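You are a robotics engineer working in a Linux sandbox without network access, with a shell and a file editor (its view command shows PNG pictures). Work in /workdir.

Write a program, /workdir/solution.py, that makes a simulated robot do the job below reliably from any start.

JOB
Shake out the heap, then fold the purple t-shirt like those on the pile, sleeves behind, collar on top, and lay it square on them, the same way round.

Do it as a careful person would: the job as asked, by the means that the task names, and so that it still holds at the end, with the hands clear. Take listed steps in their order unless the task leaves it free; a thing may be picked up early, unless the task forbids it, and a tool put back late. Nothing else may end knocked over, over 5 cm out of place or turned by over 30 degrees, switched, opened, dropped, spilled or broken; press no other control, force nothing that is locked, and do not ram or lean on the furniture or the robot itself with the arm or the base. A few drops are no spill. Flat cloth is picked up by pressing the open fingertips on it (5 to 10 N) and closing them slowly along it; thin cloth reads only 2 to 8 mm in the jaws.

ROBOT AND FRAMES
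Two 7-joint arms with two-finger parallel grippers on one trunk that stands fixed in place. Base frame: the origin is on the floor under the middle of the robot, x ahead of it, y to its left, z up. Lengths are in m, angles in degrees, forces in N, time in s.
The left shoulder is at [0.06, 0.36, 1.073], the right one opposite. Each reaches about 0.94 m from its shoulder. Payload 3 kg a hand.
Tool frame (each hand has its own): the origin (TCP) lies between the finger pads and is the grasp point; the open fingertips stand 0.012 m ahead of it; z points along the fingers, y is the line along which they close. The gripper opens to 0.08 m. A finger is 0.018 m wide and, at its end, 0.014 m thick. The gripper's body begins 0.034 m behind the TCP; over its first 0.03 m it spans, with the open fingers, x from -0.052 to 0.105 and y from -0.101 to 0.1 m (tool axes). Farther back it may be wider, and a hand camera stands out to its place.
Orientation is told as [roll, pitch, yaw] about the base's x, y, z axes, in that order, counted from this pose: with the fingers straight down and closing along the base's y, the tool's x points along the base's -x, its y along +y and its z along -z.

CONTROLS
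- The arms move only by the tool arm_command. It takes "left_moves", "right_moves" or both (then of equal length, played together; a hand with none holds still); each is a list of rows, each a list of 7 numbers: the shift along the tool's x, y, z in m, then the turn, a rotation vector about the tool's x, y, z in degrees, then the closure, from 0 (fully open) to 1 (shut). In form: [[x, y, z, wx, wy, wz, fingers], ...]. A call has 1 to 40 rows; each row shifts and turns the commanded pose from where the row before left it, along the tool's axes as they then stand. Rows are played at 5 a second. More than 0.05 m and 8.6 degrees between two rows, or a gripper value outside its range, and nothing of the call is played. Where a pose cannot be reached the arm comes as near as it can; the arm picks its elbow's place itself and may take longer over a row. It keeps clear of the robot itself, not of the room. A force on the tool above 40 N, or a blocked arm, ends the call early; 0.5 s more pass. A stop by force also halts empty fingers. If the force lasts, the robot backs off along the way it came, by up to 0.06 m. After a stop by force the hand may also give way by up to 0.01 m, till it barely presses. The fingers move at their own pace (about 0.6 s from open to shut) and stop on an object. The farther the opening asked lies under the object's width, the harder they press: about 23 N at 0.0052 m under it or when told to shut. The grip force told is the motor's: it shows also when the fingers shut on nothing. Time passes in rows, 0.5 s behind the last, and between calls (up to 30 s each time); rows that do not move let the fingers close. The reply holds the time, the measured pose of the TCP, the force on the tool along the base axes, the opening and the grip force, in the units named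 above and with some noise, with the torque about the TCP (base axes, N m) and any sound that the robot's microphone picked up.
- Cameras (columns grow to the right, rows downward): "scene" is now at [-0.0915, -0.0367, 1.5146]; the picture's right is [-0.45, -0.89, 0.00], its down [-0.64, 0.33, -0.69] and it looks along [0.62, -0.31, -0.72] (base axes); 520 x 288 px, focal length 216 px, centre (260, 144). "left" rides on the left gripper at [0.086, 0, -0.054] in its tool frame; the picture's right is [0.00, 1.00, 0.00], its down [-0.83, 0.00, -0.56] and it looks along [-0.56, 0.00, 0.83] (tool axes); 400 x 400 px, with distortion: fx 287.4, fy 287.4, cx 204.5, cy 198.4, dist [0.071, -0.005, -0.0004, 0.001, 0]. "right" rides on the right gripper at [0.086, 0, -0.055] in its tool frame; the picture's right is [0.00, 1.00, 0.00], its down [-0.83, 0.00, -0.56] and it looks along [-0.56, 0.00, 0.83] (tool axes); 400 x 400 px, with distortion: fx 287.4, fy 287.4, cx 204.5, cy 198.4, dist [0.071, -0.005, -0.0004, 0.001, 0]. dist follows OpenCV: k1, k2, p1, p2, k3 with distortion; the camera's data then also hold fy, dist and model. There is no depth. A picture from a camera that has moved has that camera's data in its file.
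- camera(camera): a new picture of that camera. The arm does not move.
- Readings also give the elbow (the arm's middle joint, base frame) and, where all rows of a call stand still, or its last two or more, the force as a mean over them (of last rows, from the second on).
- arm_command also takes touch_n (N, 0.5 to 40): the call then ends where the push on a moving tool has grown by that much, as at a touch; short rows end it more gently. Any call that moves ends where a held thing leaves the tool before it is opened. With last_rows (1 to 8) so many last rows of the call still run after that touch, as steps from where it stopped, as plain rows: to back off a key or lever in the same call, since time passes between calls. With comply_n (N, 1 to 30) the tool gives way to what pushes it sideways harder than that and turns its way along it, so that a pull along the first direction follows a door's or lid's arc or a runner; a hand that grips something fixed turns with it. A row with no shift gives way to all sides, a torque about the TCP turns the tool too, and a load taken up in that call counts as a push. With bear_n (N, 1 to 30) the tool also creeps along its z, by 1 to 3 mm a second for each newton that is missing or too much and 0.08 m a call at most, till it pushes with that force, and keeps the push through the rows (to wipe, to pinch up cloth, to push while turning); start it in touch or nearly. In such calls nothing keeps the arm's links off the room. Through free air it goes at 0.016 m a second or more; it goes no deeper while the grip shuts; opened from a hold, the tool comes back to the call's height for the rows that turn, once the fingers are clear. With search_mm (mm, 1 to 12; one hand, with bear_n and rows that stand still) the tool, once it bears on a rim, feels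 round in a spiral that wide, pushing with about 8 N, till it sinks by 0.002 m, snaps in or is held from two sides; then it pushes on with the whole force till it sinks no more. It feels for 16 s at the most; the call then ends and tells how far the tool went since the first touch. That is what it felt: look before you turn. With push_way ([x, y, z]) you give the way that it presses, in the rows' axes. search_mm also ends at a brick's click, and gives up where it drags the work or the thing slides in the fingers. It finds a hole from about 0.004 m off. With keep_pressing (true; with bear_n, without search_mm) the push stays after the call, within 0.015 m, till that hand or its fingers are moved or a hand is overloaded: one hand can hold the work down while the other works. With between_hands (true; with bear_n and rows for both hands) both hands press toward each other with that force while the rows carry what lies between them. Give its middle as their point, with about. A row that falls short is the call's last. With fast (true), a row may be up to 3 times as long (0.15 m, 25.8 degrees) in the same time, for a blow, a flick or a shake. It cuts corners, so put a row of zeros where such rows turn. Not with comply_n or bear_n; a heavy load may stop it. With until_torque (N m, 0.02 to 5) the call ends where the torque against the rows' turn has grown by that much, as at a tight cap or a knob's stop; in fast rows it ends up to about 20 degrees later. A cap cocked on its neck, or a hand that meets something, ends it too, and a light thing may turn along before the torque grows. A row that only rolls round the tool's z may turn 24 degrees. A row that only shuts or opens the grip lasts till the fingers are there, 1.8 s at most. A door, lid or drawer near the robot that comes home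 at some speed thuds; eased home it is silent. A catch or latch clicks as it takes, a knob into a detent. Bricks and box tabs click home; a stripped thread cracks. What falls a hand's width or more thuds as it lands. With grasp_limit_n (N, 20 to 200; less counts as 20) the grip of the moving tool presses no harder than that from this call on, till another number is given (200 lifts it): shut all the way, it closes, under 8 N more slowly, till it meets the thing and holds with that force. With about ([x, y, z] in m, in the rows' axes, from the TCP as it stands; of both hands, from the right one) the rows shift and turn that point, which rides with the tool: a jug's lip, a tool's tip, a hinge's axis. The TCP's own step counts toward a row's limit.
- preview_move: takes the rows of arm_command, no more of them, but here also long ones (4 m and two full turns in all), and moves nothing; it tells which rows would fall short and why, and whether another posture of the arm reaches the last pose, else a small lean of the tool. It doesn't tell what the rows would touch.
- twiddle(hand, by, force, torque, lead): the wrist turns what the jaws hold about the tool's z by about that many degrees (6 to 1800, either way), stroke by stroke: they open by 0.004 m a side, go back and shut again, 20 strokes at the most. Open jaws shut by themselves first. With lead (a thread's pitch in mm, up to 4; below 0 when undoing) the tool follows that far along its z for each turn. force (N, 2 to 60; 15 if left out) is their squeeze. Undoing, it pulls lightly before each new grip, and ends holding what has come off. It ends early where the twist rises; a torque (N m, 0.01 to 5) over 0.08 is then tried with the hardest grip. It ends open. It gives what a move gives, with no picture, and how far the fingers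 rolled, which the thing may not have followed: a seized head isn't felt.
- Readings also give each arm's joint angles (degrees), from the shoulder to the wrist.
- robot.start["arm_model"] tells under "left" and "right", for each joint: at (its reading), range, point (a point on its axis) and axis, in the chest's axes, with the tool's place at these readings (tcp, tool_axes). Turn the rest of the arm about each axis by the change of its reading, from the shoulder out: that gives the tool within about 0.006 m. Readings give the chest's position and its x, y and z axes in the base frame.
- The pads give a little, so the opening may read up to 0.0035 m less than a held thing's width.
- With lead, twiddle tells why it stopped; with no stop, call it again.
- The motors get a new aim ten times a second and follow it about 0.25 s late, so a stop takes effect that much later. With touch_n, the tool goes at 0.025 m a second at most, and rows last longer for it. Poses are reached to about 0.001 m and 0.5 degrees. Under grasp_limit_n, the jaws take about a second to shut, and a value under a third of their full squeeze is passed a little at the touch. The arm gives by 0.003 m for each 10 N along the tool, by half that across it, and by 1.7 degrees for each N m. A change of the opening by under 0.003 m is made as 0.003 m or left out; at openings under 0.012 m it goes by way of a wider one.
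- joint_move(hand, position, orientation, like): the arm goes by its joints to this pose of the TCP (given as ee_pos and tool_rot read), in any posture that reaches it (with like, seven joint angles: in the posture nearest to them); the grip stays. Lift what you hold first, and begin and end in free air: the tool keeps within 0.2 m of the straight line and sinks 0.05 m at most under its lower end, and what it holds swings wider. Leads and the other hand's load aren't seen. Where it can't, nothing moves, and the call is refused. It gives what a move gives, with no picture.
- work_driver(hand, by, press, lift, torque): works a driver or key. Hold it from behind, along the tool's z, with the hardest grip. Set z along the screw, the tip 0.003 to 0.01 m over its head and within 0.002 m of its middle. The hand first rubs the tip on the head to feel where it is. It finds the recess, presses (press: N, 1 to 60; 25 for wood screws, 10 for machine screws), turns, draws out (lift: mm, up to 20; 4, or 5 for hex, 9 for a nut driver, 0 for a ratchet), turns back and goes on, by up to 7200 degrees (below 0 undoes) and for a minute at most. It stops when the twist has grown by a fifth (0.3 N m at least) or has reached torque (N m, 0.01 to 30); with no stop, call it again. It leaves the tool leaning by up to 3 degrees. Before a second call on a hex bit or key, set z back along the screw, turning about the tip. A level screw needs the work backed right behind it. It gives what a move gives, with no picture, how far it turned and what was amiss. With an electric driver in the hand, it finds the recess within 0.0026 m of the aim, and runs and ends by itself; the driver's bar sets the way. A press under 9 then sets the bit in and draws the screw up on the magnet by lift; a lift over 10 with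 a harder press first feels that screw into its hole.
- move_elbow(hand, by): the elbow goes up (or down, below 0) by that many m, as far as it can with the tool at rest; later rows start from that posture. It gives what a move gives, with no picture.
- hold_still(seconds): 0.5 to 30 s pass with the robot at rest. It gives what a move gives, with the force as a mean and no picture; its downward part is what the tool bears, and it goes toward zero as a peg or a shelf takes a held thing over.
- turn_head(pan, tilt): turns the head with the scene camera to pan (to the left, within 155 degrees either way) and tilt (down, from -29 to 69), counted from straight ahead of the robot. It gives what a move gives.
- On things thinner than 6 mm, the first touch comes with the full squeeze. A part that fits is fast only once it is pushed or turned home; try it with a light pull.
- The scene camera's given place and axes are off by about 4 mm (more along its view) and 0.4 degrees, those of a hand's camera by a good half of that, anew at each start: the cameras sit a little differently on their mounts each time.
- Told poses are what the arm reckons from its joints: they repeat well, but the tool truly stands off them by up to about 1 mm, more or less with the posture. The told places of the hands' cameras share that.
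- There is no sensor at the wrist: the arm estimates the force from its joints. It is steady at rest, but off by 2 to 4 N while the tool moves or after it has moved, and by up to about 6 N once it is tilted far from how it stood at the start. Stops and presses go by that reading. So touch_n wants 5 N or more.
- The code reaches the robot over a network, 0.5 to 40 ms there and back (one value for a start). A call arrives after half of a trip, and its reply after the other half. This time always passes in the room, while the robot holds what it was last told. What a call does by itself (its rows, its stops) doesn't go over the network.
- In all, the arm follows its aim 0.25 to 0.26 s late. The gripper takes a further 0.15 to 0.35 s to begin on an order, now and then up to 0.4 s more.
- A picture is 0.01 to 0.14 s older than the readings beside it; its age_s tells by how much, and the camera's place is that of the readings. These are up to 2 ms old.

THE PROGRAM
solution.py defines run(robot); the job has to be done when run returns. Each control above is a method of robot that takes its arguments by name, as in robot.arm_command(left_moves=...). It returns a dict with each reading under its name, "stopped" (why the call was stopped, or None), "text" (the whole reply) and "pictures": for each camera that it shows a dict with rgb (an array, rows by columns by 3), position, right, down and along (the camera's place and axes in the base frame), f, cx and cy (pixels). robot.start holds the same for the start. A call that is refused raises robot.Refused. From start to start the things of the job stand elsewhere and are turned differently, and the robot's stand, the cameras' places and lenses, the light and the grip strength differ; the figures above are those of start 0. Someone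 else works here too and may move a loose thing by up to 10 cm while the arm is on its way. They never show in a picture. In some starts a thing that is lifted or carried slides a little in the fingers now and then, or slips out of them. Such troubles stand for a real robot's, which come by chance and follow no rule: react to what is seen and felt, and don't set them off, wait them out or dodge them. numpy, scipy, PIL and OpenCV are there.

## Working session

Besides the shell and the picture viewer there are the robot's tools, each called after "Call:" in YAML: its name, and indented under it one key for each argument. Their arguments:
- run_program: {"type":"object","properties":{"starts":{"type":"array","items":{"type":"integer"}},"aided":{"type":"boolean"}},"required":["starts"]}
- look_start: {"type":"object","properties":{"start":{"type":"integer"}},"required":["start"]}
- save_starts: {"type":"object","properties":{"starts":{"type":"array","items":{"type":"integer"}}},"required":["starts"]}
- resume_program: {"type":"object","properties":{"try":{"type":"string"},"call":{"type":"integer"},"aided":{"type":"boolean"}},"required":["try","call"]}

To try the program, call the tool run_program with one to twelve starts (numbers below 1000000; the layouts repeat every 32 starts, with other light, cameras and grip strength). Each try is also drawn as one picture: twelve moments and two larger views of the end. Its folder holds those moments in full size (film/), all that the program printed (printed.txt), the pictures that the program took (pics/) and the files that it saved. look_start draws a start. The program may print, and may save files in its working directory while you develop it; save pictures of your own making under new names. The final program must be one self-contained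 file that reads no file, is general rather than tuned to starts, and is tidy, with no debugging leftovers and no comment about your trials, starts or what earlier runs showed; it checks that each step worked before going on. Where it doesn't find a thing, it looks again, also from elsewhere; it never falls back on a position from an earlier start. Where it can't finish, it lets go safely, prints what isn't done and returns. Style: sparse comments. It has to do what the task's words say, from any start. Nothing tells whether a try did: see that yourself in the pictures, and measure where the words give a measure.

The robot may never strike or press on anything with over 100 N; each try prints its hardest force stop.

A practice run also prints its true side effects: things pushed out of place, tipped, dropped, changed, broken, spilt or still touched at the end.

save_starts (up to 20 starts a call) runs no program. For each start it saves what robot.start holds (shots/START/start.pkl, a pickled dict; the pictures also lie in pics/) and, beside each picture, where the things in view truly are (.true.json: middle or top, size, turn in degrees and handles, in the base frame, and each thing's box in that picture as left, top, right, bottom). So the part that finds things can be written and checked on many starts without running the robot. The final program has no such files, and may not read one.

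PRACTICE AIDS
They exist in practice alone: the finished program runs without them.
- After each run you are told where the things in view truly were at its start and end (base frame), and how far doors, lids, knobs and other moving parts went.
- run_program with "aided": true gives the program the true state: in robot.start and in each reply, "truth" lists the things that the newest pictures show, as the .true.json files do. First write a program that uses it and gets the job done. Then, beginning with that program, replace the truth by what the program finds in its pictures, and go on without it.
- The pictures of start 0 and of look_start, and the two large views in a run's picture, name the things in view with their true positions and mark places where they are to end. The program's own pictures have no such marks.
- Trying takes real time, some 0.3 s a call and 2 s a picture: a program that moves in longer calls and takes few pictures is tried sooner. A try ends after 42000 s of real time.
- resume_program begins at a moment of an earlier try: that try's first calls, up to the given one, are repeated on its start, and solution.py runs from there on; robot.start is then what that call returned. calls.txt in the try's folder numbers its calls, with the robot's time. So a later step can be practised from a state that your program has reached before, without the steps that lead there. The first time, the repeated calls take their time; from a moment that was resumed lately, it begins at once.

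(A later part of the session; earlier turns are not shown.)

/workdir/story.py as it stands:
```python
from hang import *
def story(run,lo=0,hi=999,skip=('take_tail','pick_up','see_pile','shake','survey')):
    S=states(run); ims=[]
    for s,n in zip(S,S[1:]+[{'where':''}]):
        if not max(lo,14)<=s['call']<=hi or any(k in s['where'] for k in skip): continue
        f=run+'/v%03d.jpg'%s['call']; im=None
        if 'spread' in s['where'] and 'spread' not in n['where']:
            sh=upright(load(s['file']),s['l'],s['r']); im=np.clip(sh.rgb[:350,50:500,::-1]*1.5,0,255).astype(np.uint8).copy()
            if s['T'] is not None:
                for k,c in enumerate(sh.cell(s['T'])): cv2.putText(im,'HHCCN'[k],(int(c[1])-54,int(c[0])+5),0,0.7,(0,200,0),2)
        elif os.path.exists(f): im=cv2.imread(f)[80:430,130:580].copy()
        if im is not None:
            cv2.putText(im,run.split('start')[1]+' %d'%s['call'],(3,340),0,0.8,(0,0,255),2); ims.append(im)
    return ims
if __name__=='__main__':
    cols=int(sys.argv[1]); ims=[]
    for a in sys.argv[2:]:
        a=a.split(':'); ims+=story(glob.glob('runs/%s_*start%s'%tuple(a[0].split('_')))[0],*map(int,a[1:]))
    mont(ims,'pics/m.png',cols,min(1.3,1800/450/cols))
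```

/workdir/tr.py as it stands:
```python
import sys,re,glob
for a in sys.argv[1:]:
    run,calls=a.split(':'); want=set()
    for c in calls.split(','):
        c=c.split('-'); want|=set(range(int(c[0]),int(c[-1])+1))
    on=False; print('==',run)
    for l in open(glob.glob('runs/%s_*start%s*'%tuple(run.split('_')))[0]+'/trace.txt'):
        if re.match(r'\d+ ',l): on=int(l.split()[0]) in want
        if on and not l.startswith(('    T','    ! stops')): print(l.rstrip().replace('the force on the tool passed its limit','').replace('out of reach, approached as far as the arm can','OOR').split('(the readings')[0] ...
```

```bash
cd /workdir && python3 tr.py 017_4:20-80 | grep -v '^    l ' | cut -c1-170; cat runs/017_start9/printed.txt
```

```text
== 017_4
20 32.2 drag
    r [0.5238,-0.7099,0.7894] [0,-0,-20] F [10,6,14.8] w 0.0792 0.0 e [0.19,-0.57,1.28] q [-66,37,28,118,-31,32,4]
21 33.1 drag
    r [0.5191,-0.7114,0.8424] [0,0,-20] F [0.4,1.8,0.8] w 0.0801 0.1 e [0.18,-0.55,1.31] q [-70,30,32,120,-26,37,-0]
22 34.4 see_pile
    r [0.5225,-0.6501,1.123] [-0,15,-32] F [-0.2,-0.4,-0.4] w 0.0801 0.1 e [0.15,-0.45,1.37] q [-71,10,42,99,-6,89,5]
23 36.3 unwind<see_pile
    r [0.5225,-0.6498,1.123] [-0,15,-32] F [0.2,0.1,0.4] w 0.0801 0.0 e [0.16,-0.42,1.38] q [-32,8,-0,99,-0,89,0]
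24 36.3 look<see_pile ['right']
    P y [0.578, -0.685, 0.771] 4.0
    P t [0.585, -0.691, 0.751] 1.0
# pile Frame([0.57,-0.68],3.8) Frame([0.5722,-0.6807],4.3) [0.3434,0.2711]
25 41.2 push stopped in row 22 (right hand):  at 40 N 
    r [0.4845,-0.6896,0.7646] [-0,-0,4] F [-0.2,0,0.9] w 0.0801 0.1 e [0.26,-0.49,1.3] q [-32,31,-5,128,8,21,-47]
26 42.8
    r [0.4648,-0.6898,0.8649] [-0,-0,4] F [0.5,0.9,0.8] w 0.0801 0.1 e [0.19,-0.45,1.36] q [-31,15,-8,133,4,31,-46]
27 45.0 see_pile
    r [0.6285,-0.6548,1.121] [0,15,-28] F [-0.6,1.3,0.1] w 0.0801 0.1 e [0.26,-0.45,1.32] q [-21,27,-9,71,4,97,-2]
28 45.0 look<see_pile ['right']
    P y [0.68, -0.677, 0.771] 6.0
    P t [0.686, -0.681, 0.751] 3.0
# pile Frame([0.68,-0.68],4.3) Frame([0.6755,-0.6748],7.1) [0.3431,0.2714]
# case 0
29 47.7 drag
    r [0.6364,-0.6765,0.7991] [0,0,-28] F [0.8,0.7,0] w 0.0801 0.0 e [0.31,-0.47,1.26] q [-22,41,-7,101,8,38,-5]
30 48.9 drag stopped in row 4 (right hand):  at 40 N 
    r [0.6361,-0.6764,0.7914] [0,0,-28] F [-0.1,1.8,2.8] w 0.0801 0.1 e [0.31,-0.47,1.25] q [-22,42,-7,101,8,37,-5]
31 50.0
    r [0.6161,-0.6763,0.8909] [0,-0,-28] F [0.3,0.9,0.2] w 0.0801 0.0 e [0.26,-0.45,1.31] q [-22,29,-9,107,6,45,-5]
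32 51.1 see_pile
    r [0.6292,-0.6545,1.122] [-0,15,-28] F [-0.1,0.1,-0.6] w 0.0801 0.0 e [0.26,-0.45,1.32] q [-21,27,-9,71,4,97,-2]
33 51.1 look<see_pile ['right']
    P y [0.68, -0.677, 0.771] 6.0
    P t [0.686, -0.681, 0.751] 3.0
# pile Frame([0.68,-0.68],7.1) Frame([0.6729,-0.673],7.1) [0.3404,0.2697]
# case 7
34 53.1 drag
    r [0.6322,-0.674,0.7982] [0,0,-29] F [-0.7,-0.7,1.6] w 0.0801 0.0 e [0.31,-0.47,1.26] q [-22,41,-8,102,8,38,-5]
35 54.5 drag stopped in row 5 (right hand):  at 40 N 
    r [0.633,-0.6756,0.7911] [0,0,-29] F [-1.6,0.9,5.1] w 0.0801 0.0 e [0.31,-0.47,1.26] q [-22,42,-7,102,8,38,-5]
36 55.4
    r [0.6135,-0.6753,0.889] [0,0,-29] F [0.3,0.3,-0.1] w 0.0801 0.0 e [0.26,-0.45,1.31] q [-21,28,-9,107,6,45,-5]
37 56.6 see_pile
    r [0.6283,-0.6548,1.123] [-0,15,-27] F [-0.8,-1.1,0.3] w 0.0801 0.0 e [0.26,-0.45,1.32] q [-20,27,-10,72,4,96,-2]
38 56.6 look<see_pile ['right']
    P y [0.68, -0.677, 0.771] 6.0
    P t [0.686, -0.681, 0.751] 3.0
# pile Frame([0.68,-0.68],7.1) Frame([0.6731,-0.6737],7.1) [0.3401,0.2692]
# case 7
39 58.5 drag
    r [0.6322,-0.6738,0.7991] [0,0,-29] F [0.4,0.4,1] w 0.0801 0.0 e [0.31,-0.47,1.26] q [-21,40,-8,102,8,38,-5]
40 62.0 drag
    r [0.5236,-0.684,0.7894] [0,-0,-29] F [7.2,1.5,11.8] w 0.0794 0.1 e [0.26,-0.47,1.3] q [-26,31,-8,123,9,27,-13]
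41 62.9 drag
    r [0.5202,-0.6831,0.8419] [0,0,-29] F [1.1,0.2,1.2] w 0.0801 0.0 e [0.24,-0.46,1.33] q [-25,24,-10,124,8,33,-12]
42 64.2 see_pile
    r [0.5213,-0.6492,1.122] [-0,15,-32] F [0,-1.1,-1.3] w 0.0801 0.0 e [0.17,-0.42,1.38] q [-21,7,-12,100,1,88,-1]
43 64.2 look<see_pile ['right']
    P y [0.571, -0.686, 0.771] 6.0
    P t [0.577, -0.69, 0.751] 4.0
# pile Frame([0.57,-0.68],7.1) Frame([0.5647,-0.6823],6.9) [0.342,0.2704]
44 71.3 push
    r [0.5006,-0.6891,0.8841] [0,-7,7] F [1.1,0.1,0] w 0.0801 0.0 e [0.21,-0.43,1.35] q [-17,16,-20,130,21,31,-60]
45 72.9 see_pile
    r [0.6301,-0.6527,1.123] [-0,15,-27] F [-0.2,-0.5,1.5] w 0.0801 0.2 e [0.27,-0.43,1.31] q [-8,29,-27,71,11,98,-6]
46 74.3 unwind<see_pile
    r [0.6297,-0.652,1.124] [-0,15,-28] F [-0.4,0.8,0.4] w 0.0801 0.1 e [0.25,-0.46,1.32] q [-27,27,-0,71,-0,97,0]
47 74.3 look<see_pile ['right']
    P y [0.73, -0.662, 0.771] 9.0
    P t [0.734, -0.662, 0.751] 7.0
# pile Frame([0.68,-0.68],6.9) Frame([0.7239,-0.6606],10.1) [0.3422,0.2719]
0 stopped in row 3 (right hand): the force on the tool passed its limit at 40 N (the readings are from after the stop); the commanded pose is now the measured one
0 stopped in row 5 (right hand): the force on the tool passed its limit at 40 N (the readings are from after the stop); the commanded pose is now the measured one
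```

```bash
cd /workdir && cat mock.py | head -120; ls runs/012_start2 | head -50; python3 tr.py 012_2:100-125 | cut -c1-200
```

```text
import sys,os,glob,json
seed=int(sys.argv[1]); D='/workdir/mock/%d'%seed; os.makedirs(D,exist_ok=True); os.chdir(D)
for f in glob.glob('*.png'): os.remove(f)
exec(open('/workdir/solution.py').read())
rng=np.random.default_rng(seed)
LAY=[((0.47,0.10),-4.75,(0.709,-0.791),-4),((0.449,0.146),2.25,(0.737,-0.573),4),((0.46,0.24),4.5,(0.786,-0.505),10),((0.44,0.09),-4,(0.675,-0.714),-9)][seed%4]
class Mock:
    class Refused(Exception): pass
    def __init__(s):
        s.T=Frame(LAY[0],LAY[1]); s.P=Frame(LAY[2],LAY[3]); s.z=0.745; s.t=0; s.n=0
        h=0.03; g=np.array([(i,j) for i in range(-13,14) for j in range(25)])
        ok=[cv2.pointPolygonTest(PATTERN.astype(np.float32),(float(i*h),float(j*h)),True)>-0.011 for i,j in g]
        g=g[ok]; idx={tuple(k):n for n,k in enumerate(g)}; s.uv=g*h; s.E=[]
        for d in ((1,0),(0,1),(1,1),(1,-1)):
            for par in (0,1):
                e=np.array([(n,idx[(i+d[0],j+d[1])]) for (i,j),n in idx.items() if (i+d[0],j+d[1]) in idx and (i if d[0] else j)%2==par])
                s.E.append((e[:,0],e[:,1],h*np.hypot(*d),1.0 if 0 in d else 0.0))
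        s.Q=np.array([[idx[k] for k in q] for (i,j) in idx for q in ([(i,j),(i+1,j),(i+1,j+1)],[(i,j),(i+1,j+1),(i,j+1)],[(i,j),(i+1,j),(i,j+1)],[(i,j),(i,j+1),(i-1,j+1)]) if all(k in idx for k in q)])
        c=s.uv[s.Q].mean(1); s.pr=(abs(c[:,0])<0.07)&(abs(c[:,1]-0.45)<0.05)
        q=Frame([0,0],rng.uniform(0,360)).place(s.uv-[0,0.35]); s.x=np.c_[q+s.T.place([0.225,0.38]),np.full(len(q),s.z+0.003)]+rng.normal(0,0.001,(len(q),3)); s.v=s.x*0
        s.p={'left':np.array([0.56,0,1.05]),'right':np.array([0.37,-0.45,1.05])}; s.R={k:DOWN.copy() for k in HANDS}; s.c={k:0. for k in HANDS}; s.g={}; s.inf=True
        k=rng.integers(len(q)); p0=s.x[k].copy(); top=at(s.T.place([0.225,0.38]),1.6); keep=s.p['left']
        s.g['left']=(np.array([k]),np.zeros((1,3)))
        for p in np.r_[np.linspace(p0,top,10),[top]*8,np.linspace(top,at(top,0.78),15)]: s.step({'left':(s.x[k].copy(),p,DOWN)})
        s.g={}; s.inf=False; s.step({}); s.t=0; s.start=s.reply()
    def step(s,mv,n=60):
        dt=0.2/n; s.t+=0.2
        for it in range(n):
            x0=s.x; s.v*=1-2.0*dt; s.v[:,2]-=9.8*dt; x=x0+s.v*dt
            for rep in range(4):
              for h,(ids,off) in s.g.items():
                a,b,R=mv.get(h,(s.p[h],s.p[h],s.R[h])); x[ids]=a+(b-a)*(it+1)/n+off@R.T
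              for i,j,L,k in s.E:
                d=x[j]-x[i]; l=np.sqrt((d*d).sum(1))+1e-9; e=(l-L)/l*0.5; e=np.where(e>0,e,np.maximum(e,-1)*(0.03*k+0.002)); d*=e[:,None]; x[i]+=d; x[j]-=d
            for F,lo,hi,z in ((s.T,np.array([-9.,-9]) if s.inf else np.zeros(2),np.array([9.,9]),s.z+0.003),(s.P,-np.array([.175,.14]),np.array([.175,.14]),s.z+0.042)):
                if s.inf and F is s.P: continue
                q=F.local(x); m=np.minimum(q-lo,hi-q); side=m.min(1)
                if F is s.P: z=s.z+0.042*np.clip(side/0.02+1,0,1); hit=x[:,2]<z; side=side*0+9; hit&=z>s.z+0.003
                else: hit=(side>0)&(x[:,2]<z)
                pen=z-x[:,2]; w=hit&(side<pen)
                if w.any(): x[w,:2]-=F.axes[m[w].argmin(1)]*side[w,None]
                u=hit&~w; x[u,2]+=pen[u]; d=(x-x0)[u,:2]; l=np.linalg.norm(d,axis=1)+1e-12; x[u,:2]-=d*np.minimum(1,0.5*pen[u]/l)[:,None]
            s.v=(x-x0)/dt; s.x=x
    def reply(s,**k):
        s.n+=1; r={'time':round(s.t,1),'stopped':None,'text':'','pictures':{}}
        for h in HANDS:
            r.update({h+'_ee_pos':s.p[h].tolist(),h+'_tool_rot':Rot.from_matrix(s.R[h]@DOWN).as_euler('xyz',degrees=True).tolist(),h+'_contact_force':[0,0,0],h+'_width':0.006 if h in s.g else round(0.08*(1-s.c[h]),4),h+'_grip_force':0,h+'_joint angles':[0]*7,h+'_elbow':[0,0,1.4]})
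        return r|k
    def turn_head(s,**k): return s.reply()
    move_elbow=turn_head
    def hold_still(s,seconds):
        for _ in range(int(seconds*5)): s.step({})
        return s.reply()
    def joint_move(s,hand,position,orientation,like=None):
        s.p[hand]=np.array(position); s.R[hand]=rpy(*orientation); return s.reply()
    def arm_command(s,left_moves=None,right_moves=None,fast=False,touch_n=None,bear_n=None,**k):
        M={h:m for h,m in zip(HANDS,(left_moves,right_moves)) if m}; warn=set(); assert not(fast and bear_n)
        n=len(next(iter(M.values()))); assert n<=40 and all(len(m)==n for m in M.values())
        for i in range(n):
            mv={}
            for h,m in M.items():
                r=np.array(m[i]); f=3 if fast else 1; assert np.linalg.norm(r[:3])<=0.05*f and np.linalg.norm(r[3:6])<=8.6*f,r
                p=s.p[h]+s.R[h]@r[:3]; R=s.R[h]@Rot.from_rotvec(r[3:6],degrees=True).as_matrix()
                if stretch(h,p,R)>0.712: warn.add('%s REACH %.2f'%(h,stretch(h,p,R)))
                if stretch(h,p,R)<0.24: warn.add('%s CLOSE %.2f'%(h,stretch(h,p,R)))
                if abs(wrist_turn(h,p,to_angles(h,p,R)[2]))>150: warn.add(h+' WRIST')
                if p[2]+(PALM@R[2]).min()<s.z+0.003: warn.add(h+' PALM')
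                if touch_n and p[2]<s.z+TIP: s.p[h]=at(p,s.z+TIP); return s.reply(stopped='touch')
                if i==0: s.w0=0.08*(1-s.c[h])
                if r[6]>0.95 and s.c[h]<=0.95:
                    q=(s.x-p)@R; d=np.hypot(q[:,0],q[:,1]*0.8); ids=np.where((d<0.022)&(abs(q[:,2])<0.04))[0]
                    if len(ids) and s.w0>0.065: ids=ids[np.linalg.norm(s.uv[ids]-s.uv[ids[0]],axis=1)<0.05]
                    if len(ids): s.g[h]=(ids,q[ids]*[1,0.2,0.3])
                if r[6]<0.8: s.g.pop(h,None)
                q=s.P.local(p)
                if p[2]<s.z+0.03 and r[6]<0.1 and (abs(q)<[0.192,0.157]).all() and (p-s.p[h])[:2]@(s.P.origin-p[:2])>0:
                    a=bearing(R[:,0])-bearing(s.R[h][:,0]); loc=s.P.local(s.p[h]); F=Frame(p,s.P.heading+wrap(a)); s.P=Frame(F.place(-np.clip(loc,[-.191,-.156],[.191,.156])),F.heading)
                elif bear_n and r[6]<0.1 and (abs(q)<0.1).all(): s.P=Frame(s.P.origin+0.7*(p-s.p[h])[:2],s.P.heading)
                mv[h]=(s.p[h],p,R); s.p[h],s.R[h],s.c[h]=p,R,r[6]
            if np.linalg.norm(s.p['left']-s.p['right'])<0.2: warn.add('HANDS NEAR')
            if s.g or abs(s.v).max()>0.05: s.step(mv)
            else: s.t+=0.2
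        for _ in range(2): s.step({})
        s.t+=0.1
        if warn: print(s.n,sorted(warn)[-3:])
        return s.reply(text='\n'.join(sorted(warn)[-3:]))
    def camera(s,camera):
        if camera=='scene':
            al=np.r_[way(-12)*np.cos(.49),-np.sin(.49)]; ri=at(way(-102),0); pic=dict(position=np.array([-0.09,-0.015,1.53]),right=ri,down=np.cross(al,ri),along=al,f=216.,cx=260.,cy=144.); size=(288,520,3)
        else:
            R=s.R[camera]; pic=dict(position=s.p[camera]+R@[0.086,0,-0.054],right=R[:,1],down=R@[-0.8264,0,-0.5632],along=R@[-0.5632,0,0.8264],f=287.,cx=200.,cy=200.); size=(400,400,3)
        im=np.full(size,(90,60,40),np.uint8); uv=np.indices(size[:2]).reshape(2,-1).T[:,::-1]
        down=rays(pic,uv)[:,2]<0
        q=s.T.local(on_plane(pic,uv,UP*s.z)); im.reshape(-1,3)[down&(q>0).all(1)&(q<[0.75,1.5]).all(1)]=(220,190,140)
        q=s.P.local(on_plane(pic,uv,UP*(s.z+0.038))); im.reshape(-1,3)[down&(abs(q)<[.173,.138]).all(1)]=(195,170,50)
        X=s.x[s.Q]; d=X.mean(1)-pic['position']; front=(np.cross(X[:,1]-X[:,0],X[:,2]-X[:,0])*d).sum(1)<0; P=project(pic,X)
        for k in np.argsort(-np.linalg.norm(d,axis=1)):
            if ((X[k]-pic['position'])@pic['along']).min()>0.02: cv2.fillConvexPoly(im,(P[k]*16).astype(np.int32),(230,230,230) if front[k] and s.pr[k] and X[k,0,2]>0.85 else (130,100,190) if front[k] else (110,80,170),shift=4)
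        pic['rgb']=im; cv2.imwrite('%03d_%s.png'%(s.n,camera),im[...,::-1])
        return s.reply(pictures={camera:pic})
m=Mock(); run(m); print('end',m.t,_f(m.P),LAY[2:],_f(m.P.local(m.x).min(0)),_f(m.P.local(m.x).max(0)))
calls.txt
film
film.png
pics
printed.txt
solution.py
trace.txt
v013.jpg
v020.jpg
v026.jpg
v040.jpg
v053.jpg
v067.jpg
v080.jpg
v094.jpg
v108.jpg
v116.jpg
== 012_2
100 173.0 spread<turn_over<make_strip
    l [0.5558,0.0838,1.489] [3,-28,-64] F [1.9,-1.2,-1.1] w 0.0041 6.6 q [11,4,13,59,14,93,-35]
    r [0.5291,-0.5283,1.488] [-7,-26,61] F [0.5,1.1,-1.9] w 0.0034 30.7 q [-2,2,-32,57,30,112,-79]
101 173.0 look<spread<turn_over ['scene']
# spread 0.6123 0 1.118
102 175.6 lay_out<turn_over<make_strip
    l [0.3889,0.033,0.9898] [-0,0,-74] F [1.3,-1.6,-0.6] w 0.0041 6.6 q [20,-8,25,140,5,48,-33]
    r [0.409,-0.5746,0.9893] [-0,0,77] F [0.5,2.5,-0.7] w 0.0034 30.4 q [2,-21,-34,150,-16,48,-97]
103 175.6 look<lay_out<turn_over ['scene']
104 179.3 lay_out<turn_over<make_strip
    l [0.8521,0.0452,0.7765] [23,-17,-77] F [1.2,-1.3,0.7] w 0.0041 7.4 q [16,72,9,56,-17,24,-43]
    r [0.8665,-0.5635,0.774] [-19,-0,76] F [0.1,0.6,1.1] w 0.0034 30.3 q [-4,71,-17,56,25,36,-101]
105 181.2 release<lay_out<turn_over
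    l [0.8516,0.0449,0.8554] [23,-17,-77] F [1.6,1.5,0.5] w 0.0401 0.1 q [15,62,10,64,-16,27,-43]
    r [0.8668,-0.5634,0.8527] [-19,0,76] F [2.3,-0.6,0.1] w 0.0405 0.0 q [-1,62,-21,62,26,41,-102]
106 183.2 overview<inspect<make_strip
    l [0.551,-0.0402,1.198] [0,8,-2] F [0.6,0.2,-0.1] w 0.0799 0.1 q [31,19,9,73,2,94,37]
    r [0.5302,-0.4811,1.198] [-0,8,-2] F [-0.8,-0.8,0.1] w 0.0799 0.0 q [30,-12,-40,108,-8,88,-5]
107 183.2 look<view<overview ['left']
108 183.2 look<view<overview ['right']
# flat Frame([0.7101,0.0561],1.5) Frame([0.749,0.0771],-0.1) 0.5926 [0.1271,0.1252,0.1292,0.1313,0.1314,0.1334,0.1375,0.1416,0.1437,0.1457,0.1478,0.1499] 0
# side {left:[-0.211,0.0174],right:[-0.2982,0.5515]} -0.1445
109 185.8 pinch<fold_side<make_strip
    l [0.537,0.0588,0.7673] [0,0,-20] F [1.8,1.3,-0.8] w 0.0449 0.0 q [27,34,5,122,-6,25,17]
    r [0.4483,-0.4746,0.7672] [0,0,20] F [0.3,-0.2,1] w 0.0452 0.1 q [18,23,-25,150,45,14,-69]
110 188.9 grip<pinch<fold_side
    l [0.537,0.0587,0.7639] [-0,-0,-20] F [1.5,-0.3,5.6] w 0.0078 4.4 q [26,34,5,122,-6,23,16]
    r [0.4483,-0.4741,0.7646] [0,0,20] F [0.4,-1.6,6.4] w 0.0037 31.0 q [17,23,-24,149,45,13,-70]
111 190.6 grip<squeeze<pinch
    l [0.537,0.0587,0.7639] [-0,-0,-20] F [1.5,-0.3,5.6] w 0.0078 4.7 q [26,34,5,122,-6,23,16]
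    r [0.4483,-0.4741,0.7646] [0,0,20] F [0.2,-1.6,6.5] w 0.0037 30.7 q [17,23,-24,149,45,13,-70]
112 196.0 fold_side<make_strip
    l [0.5308,0.0644,0.776] [0,-14,-20] F [1.8,0.6,0] w 0.0037 29.9 q [35,31,-4,132,-16,4,28]
    r [0.6204,-0.4683,0.7762] [-0,-14,20] F [1.3,1,-0.6] w 0.0037 31.0 q [22,38,-29,122,69,24,-84]
113 197.7 release<fold_side<make_strip
    l [0.5304,0.066,0.8557] [-0,-14,-19] F [3.2,0.7,-0.4] w 0.0398 0.1 q [30,19,0,135,-13,13,24]
    r [0.6202,-0.4685,0.8564] [-0,-14,20] F [2.4,-1.7,-1.3] w 0.0394 0.0 q [30,27,-40,127,55,28,-73]
114 200.3 overview<fold_across
    l [0.5496,-0.0439,1.198] [0,8,-2] F [2,0.6,-1] w 0.0799 0.0 q [32,20,8,72,2,94,37]
    r [0.5309,-0.4823,1.199] [0,8,-2] F [-0.8,-0.7,0.4] w 0.0796 0.1 q [46,-15,-53,108,-12,90,-2]
115 200.3 look<view<overview ['left']
116 200.3 look<view<overview ['right']
# strip {left:[-0.0765,0.0364],right:[0.1113,0.0521]} {left:[-0.0838,0.6444],right:[0.1243,0.6262]} 0.5922
117 205.0 pinch<fold_across
    l [0.536,0.0139,0.9593] [0,3,-1] F [1.3,0.1,0.4] w 0.0609 0.1 q [30,16,6,115,-0,52,35]
    r [0.6731,-0.0983,0.9223] [0,2,-1] F [0.6,-0.7,1.1] w 0.0615 0.0 q [-16,42,48,96,-34,60,43]
    ! left hand OOR: row 6 (row 6: the arm would meet the other arm; short by 0.038 m and 1.0 degrees)
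118 205.0 look ['scene']
```

```bash
cd /workdir && python3 story.py 4 012_2 && python3 tr.py 017_4:17-20 017_9:17-50 | grep -v '^    l ' | cut -c1-150 | grep -A1 drag | head -60
```

```text
19 26.9 drag
    r [0.7037,-0.5956,0.7968] [0,0,-20] F [0.4,0.8,1.3] w 0.0801 0.1 e [0.29,-0.54,1.22] q [-46,51,30,92,-32,46,18]
20 32.2 drag
    r [0.5238,-0.7099,0.7894] [0,-0,-20] F [10,6,14.8] w 0.0792 0.0 e [0.19,-0.57,1.28] q [-66,37,28,118,-31,32,4]
--
19 26.9 drag
    r [0.6373,-0.6796,0.7931] [-0,0,-29] F [-0.1,0.1,1.4] w 0.0799 0.0 e [0.26,-0.56,1.24] q [-54,46,27,99,-30,42,18]
20 27.8 drag stopped in row 3 (right hand):  at 40 N 
    r [0.6374,-0.6791,0.7904] [-0,0,-29] F [0.3,-0.2,1.6] w 0.0799 0.1 e [0.26,-0.56,1.24] q [-54,47,27,99,-30,42,18]
--
25 34.4 drag
    r [0.6381,-0.6826,0.7941] [-0,-0,-29] F [0.4,0.6,0] w 0.0799 0.0 e [0.3,-0.49,1.25] q [-28,42,-2,100,1,38,-1]
26 35.8 drag stopped in row 5 (right hand):  at 40 N 
    r [0.6382,-0.6813,0.7877] [0,-0,-29] F [1,0.7,3.6] w 0.0799 0.0 e [0.3,-0.49,1.25] q [-28,43,-1,100,2,37,-1]
--
30 40.0 drag
    r [0.6368,-0.6783,0.7943] [-0,0,-29] F [-0.4,0.6,-0.6] w 0.0799 0.0 e [0.3,-0.49,1.25] q [-28,42,-1,101,1,38,-1]
31 43.5 drag
    r [0.524,-0.6804,0.7863] [0,-0,-29] F [5.5,2,14.4] w 0.0799 0.1 e [0.26,-0.49,1.3] q [-33,31,-2,123,2,26,-7]
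32 44.3 drag
    r [0.5198,-0.6802,0.8384] [-0,0,-29] F [-0.9,1.6,0.2] w 0.0799 0.0 e [0.23,-0.47,1.33] q [-32,24,-2,125,2,32,-7]
--
38 56.4 drag
    r [0.6838,-0.7045,0.7941] [0,-0,-29] F [1.1,0.4,-0.4] w 0.0799 0.1 e [0.34,-0.46,1.21] q [-15,52,-17,85,19,46,-10]
39 60.9 drag
    r [0.52,-0.6685,0.7864] [0,-0,-29] F [6.5,-1.1,13.5] w 0.0799 0.0 e [0.28,-0.44,1.3] q [-15,31,-17,125,21,26,-20]
40 61.6 drag
    r [0.516,-0.6673,0.8376] [0,0,-29] F [-0.1,-0.3,0.7] w 0.0799 0.0 e [0.25,-0.43,1.33] q [-12,24,-21,127,16,32,-17]
```

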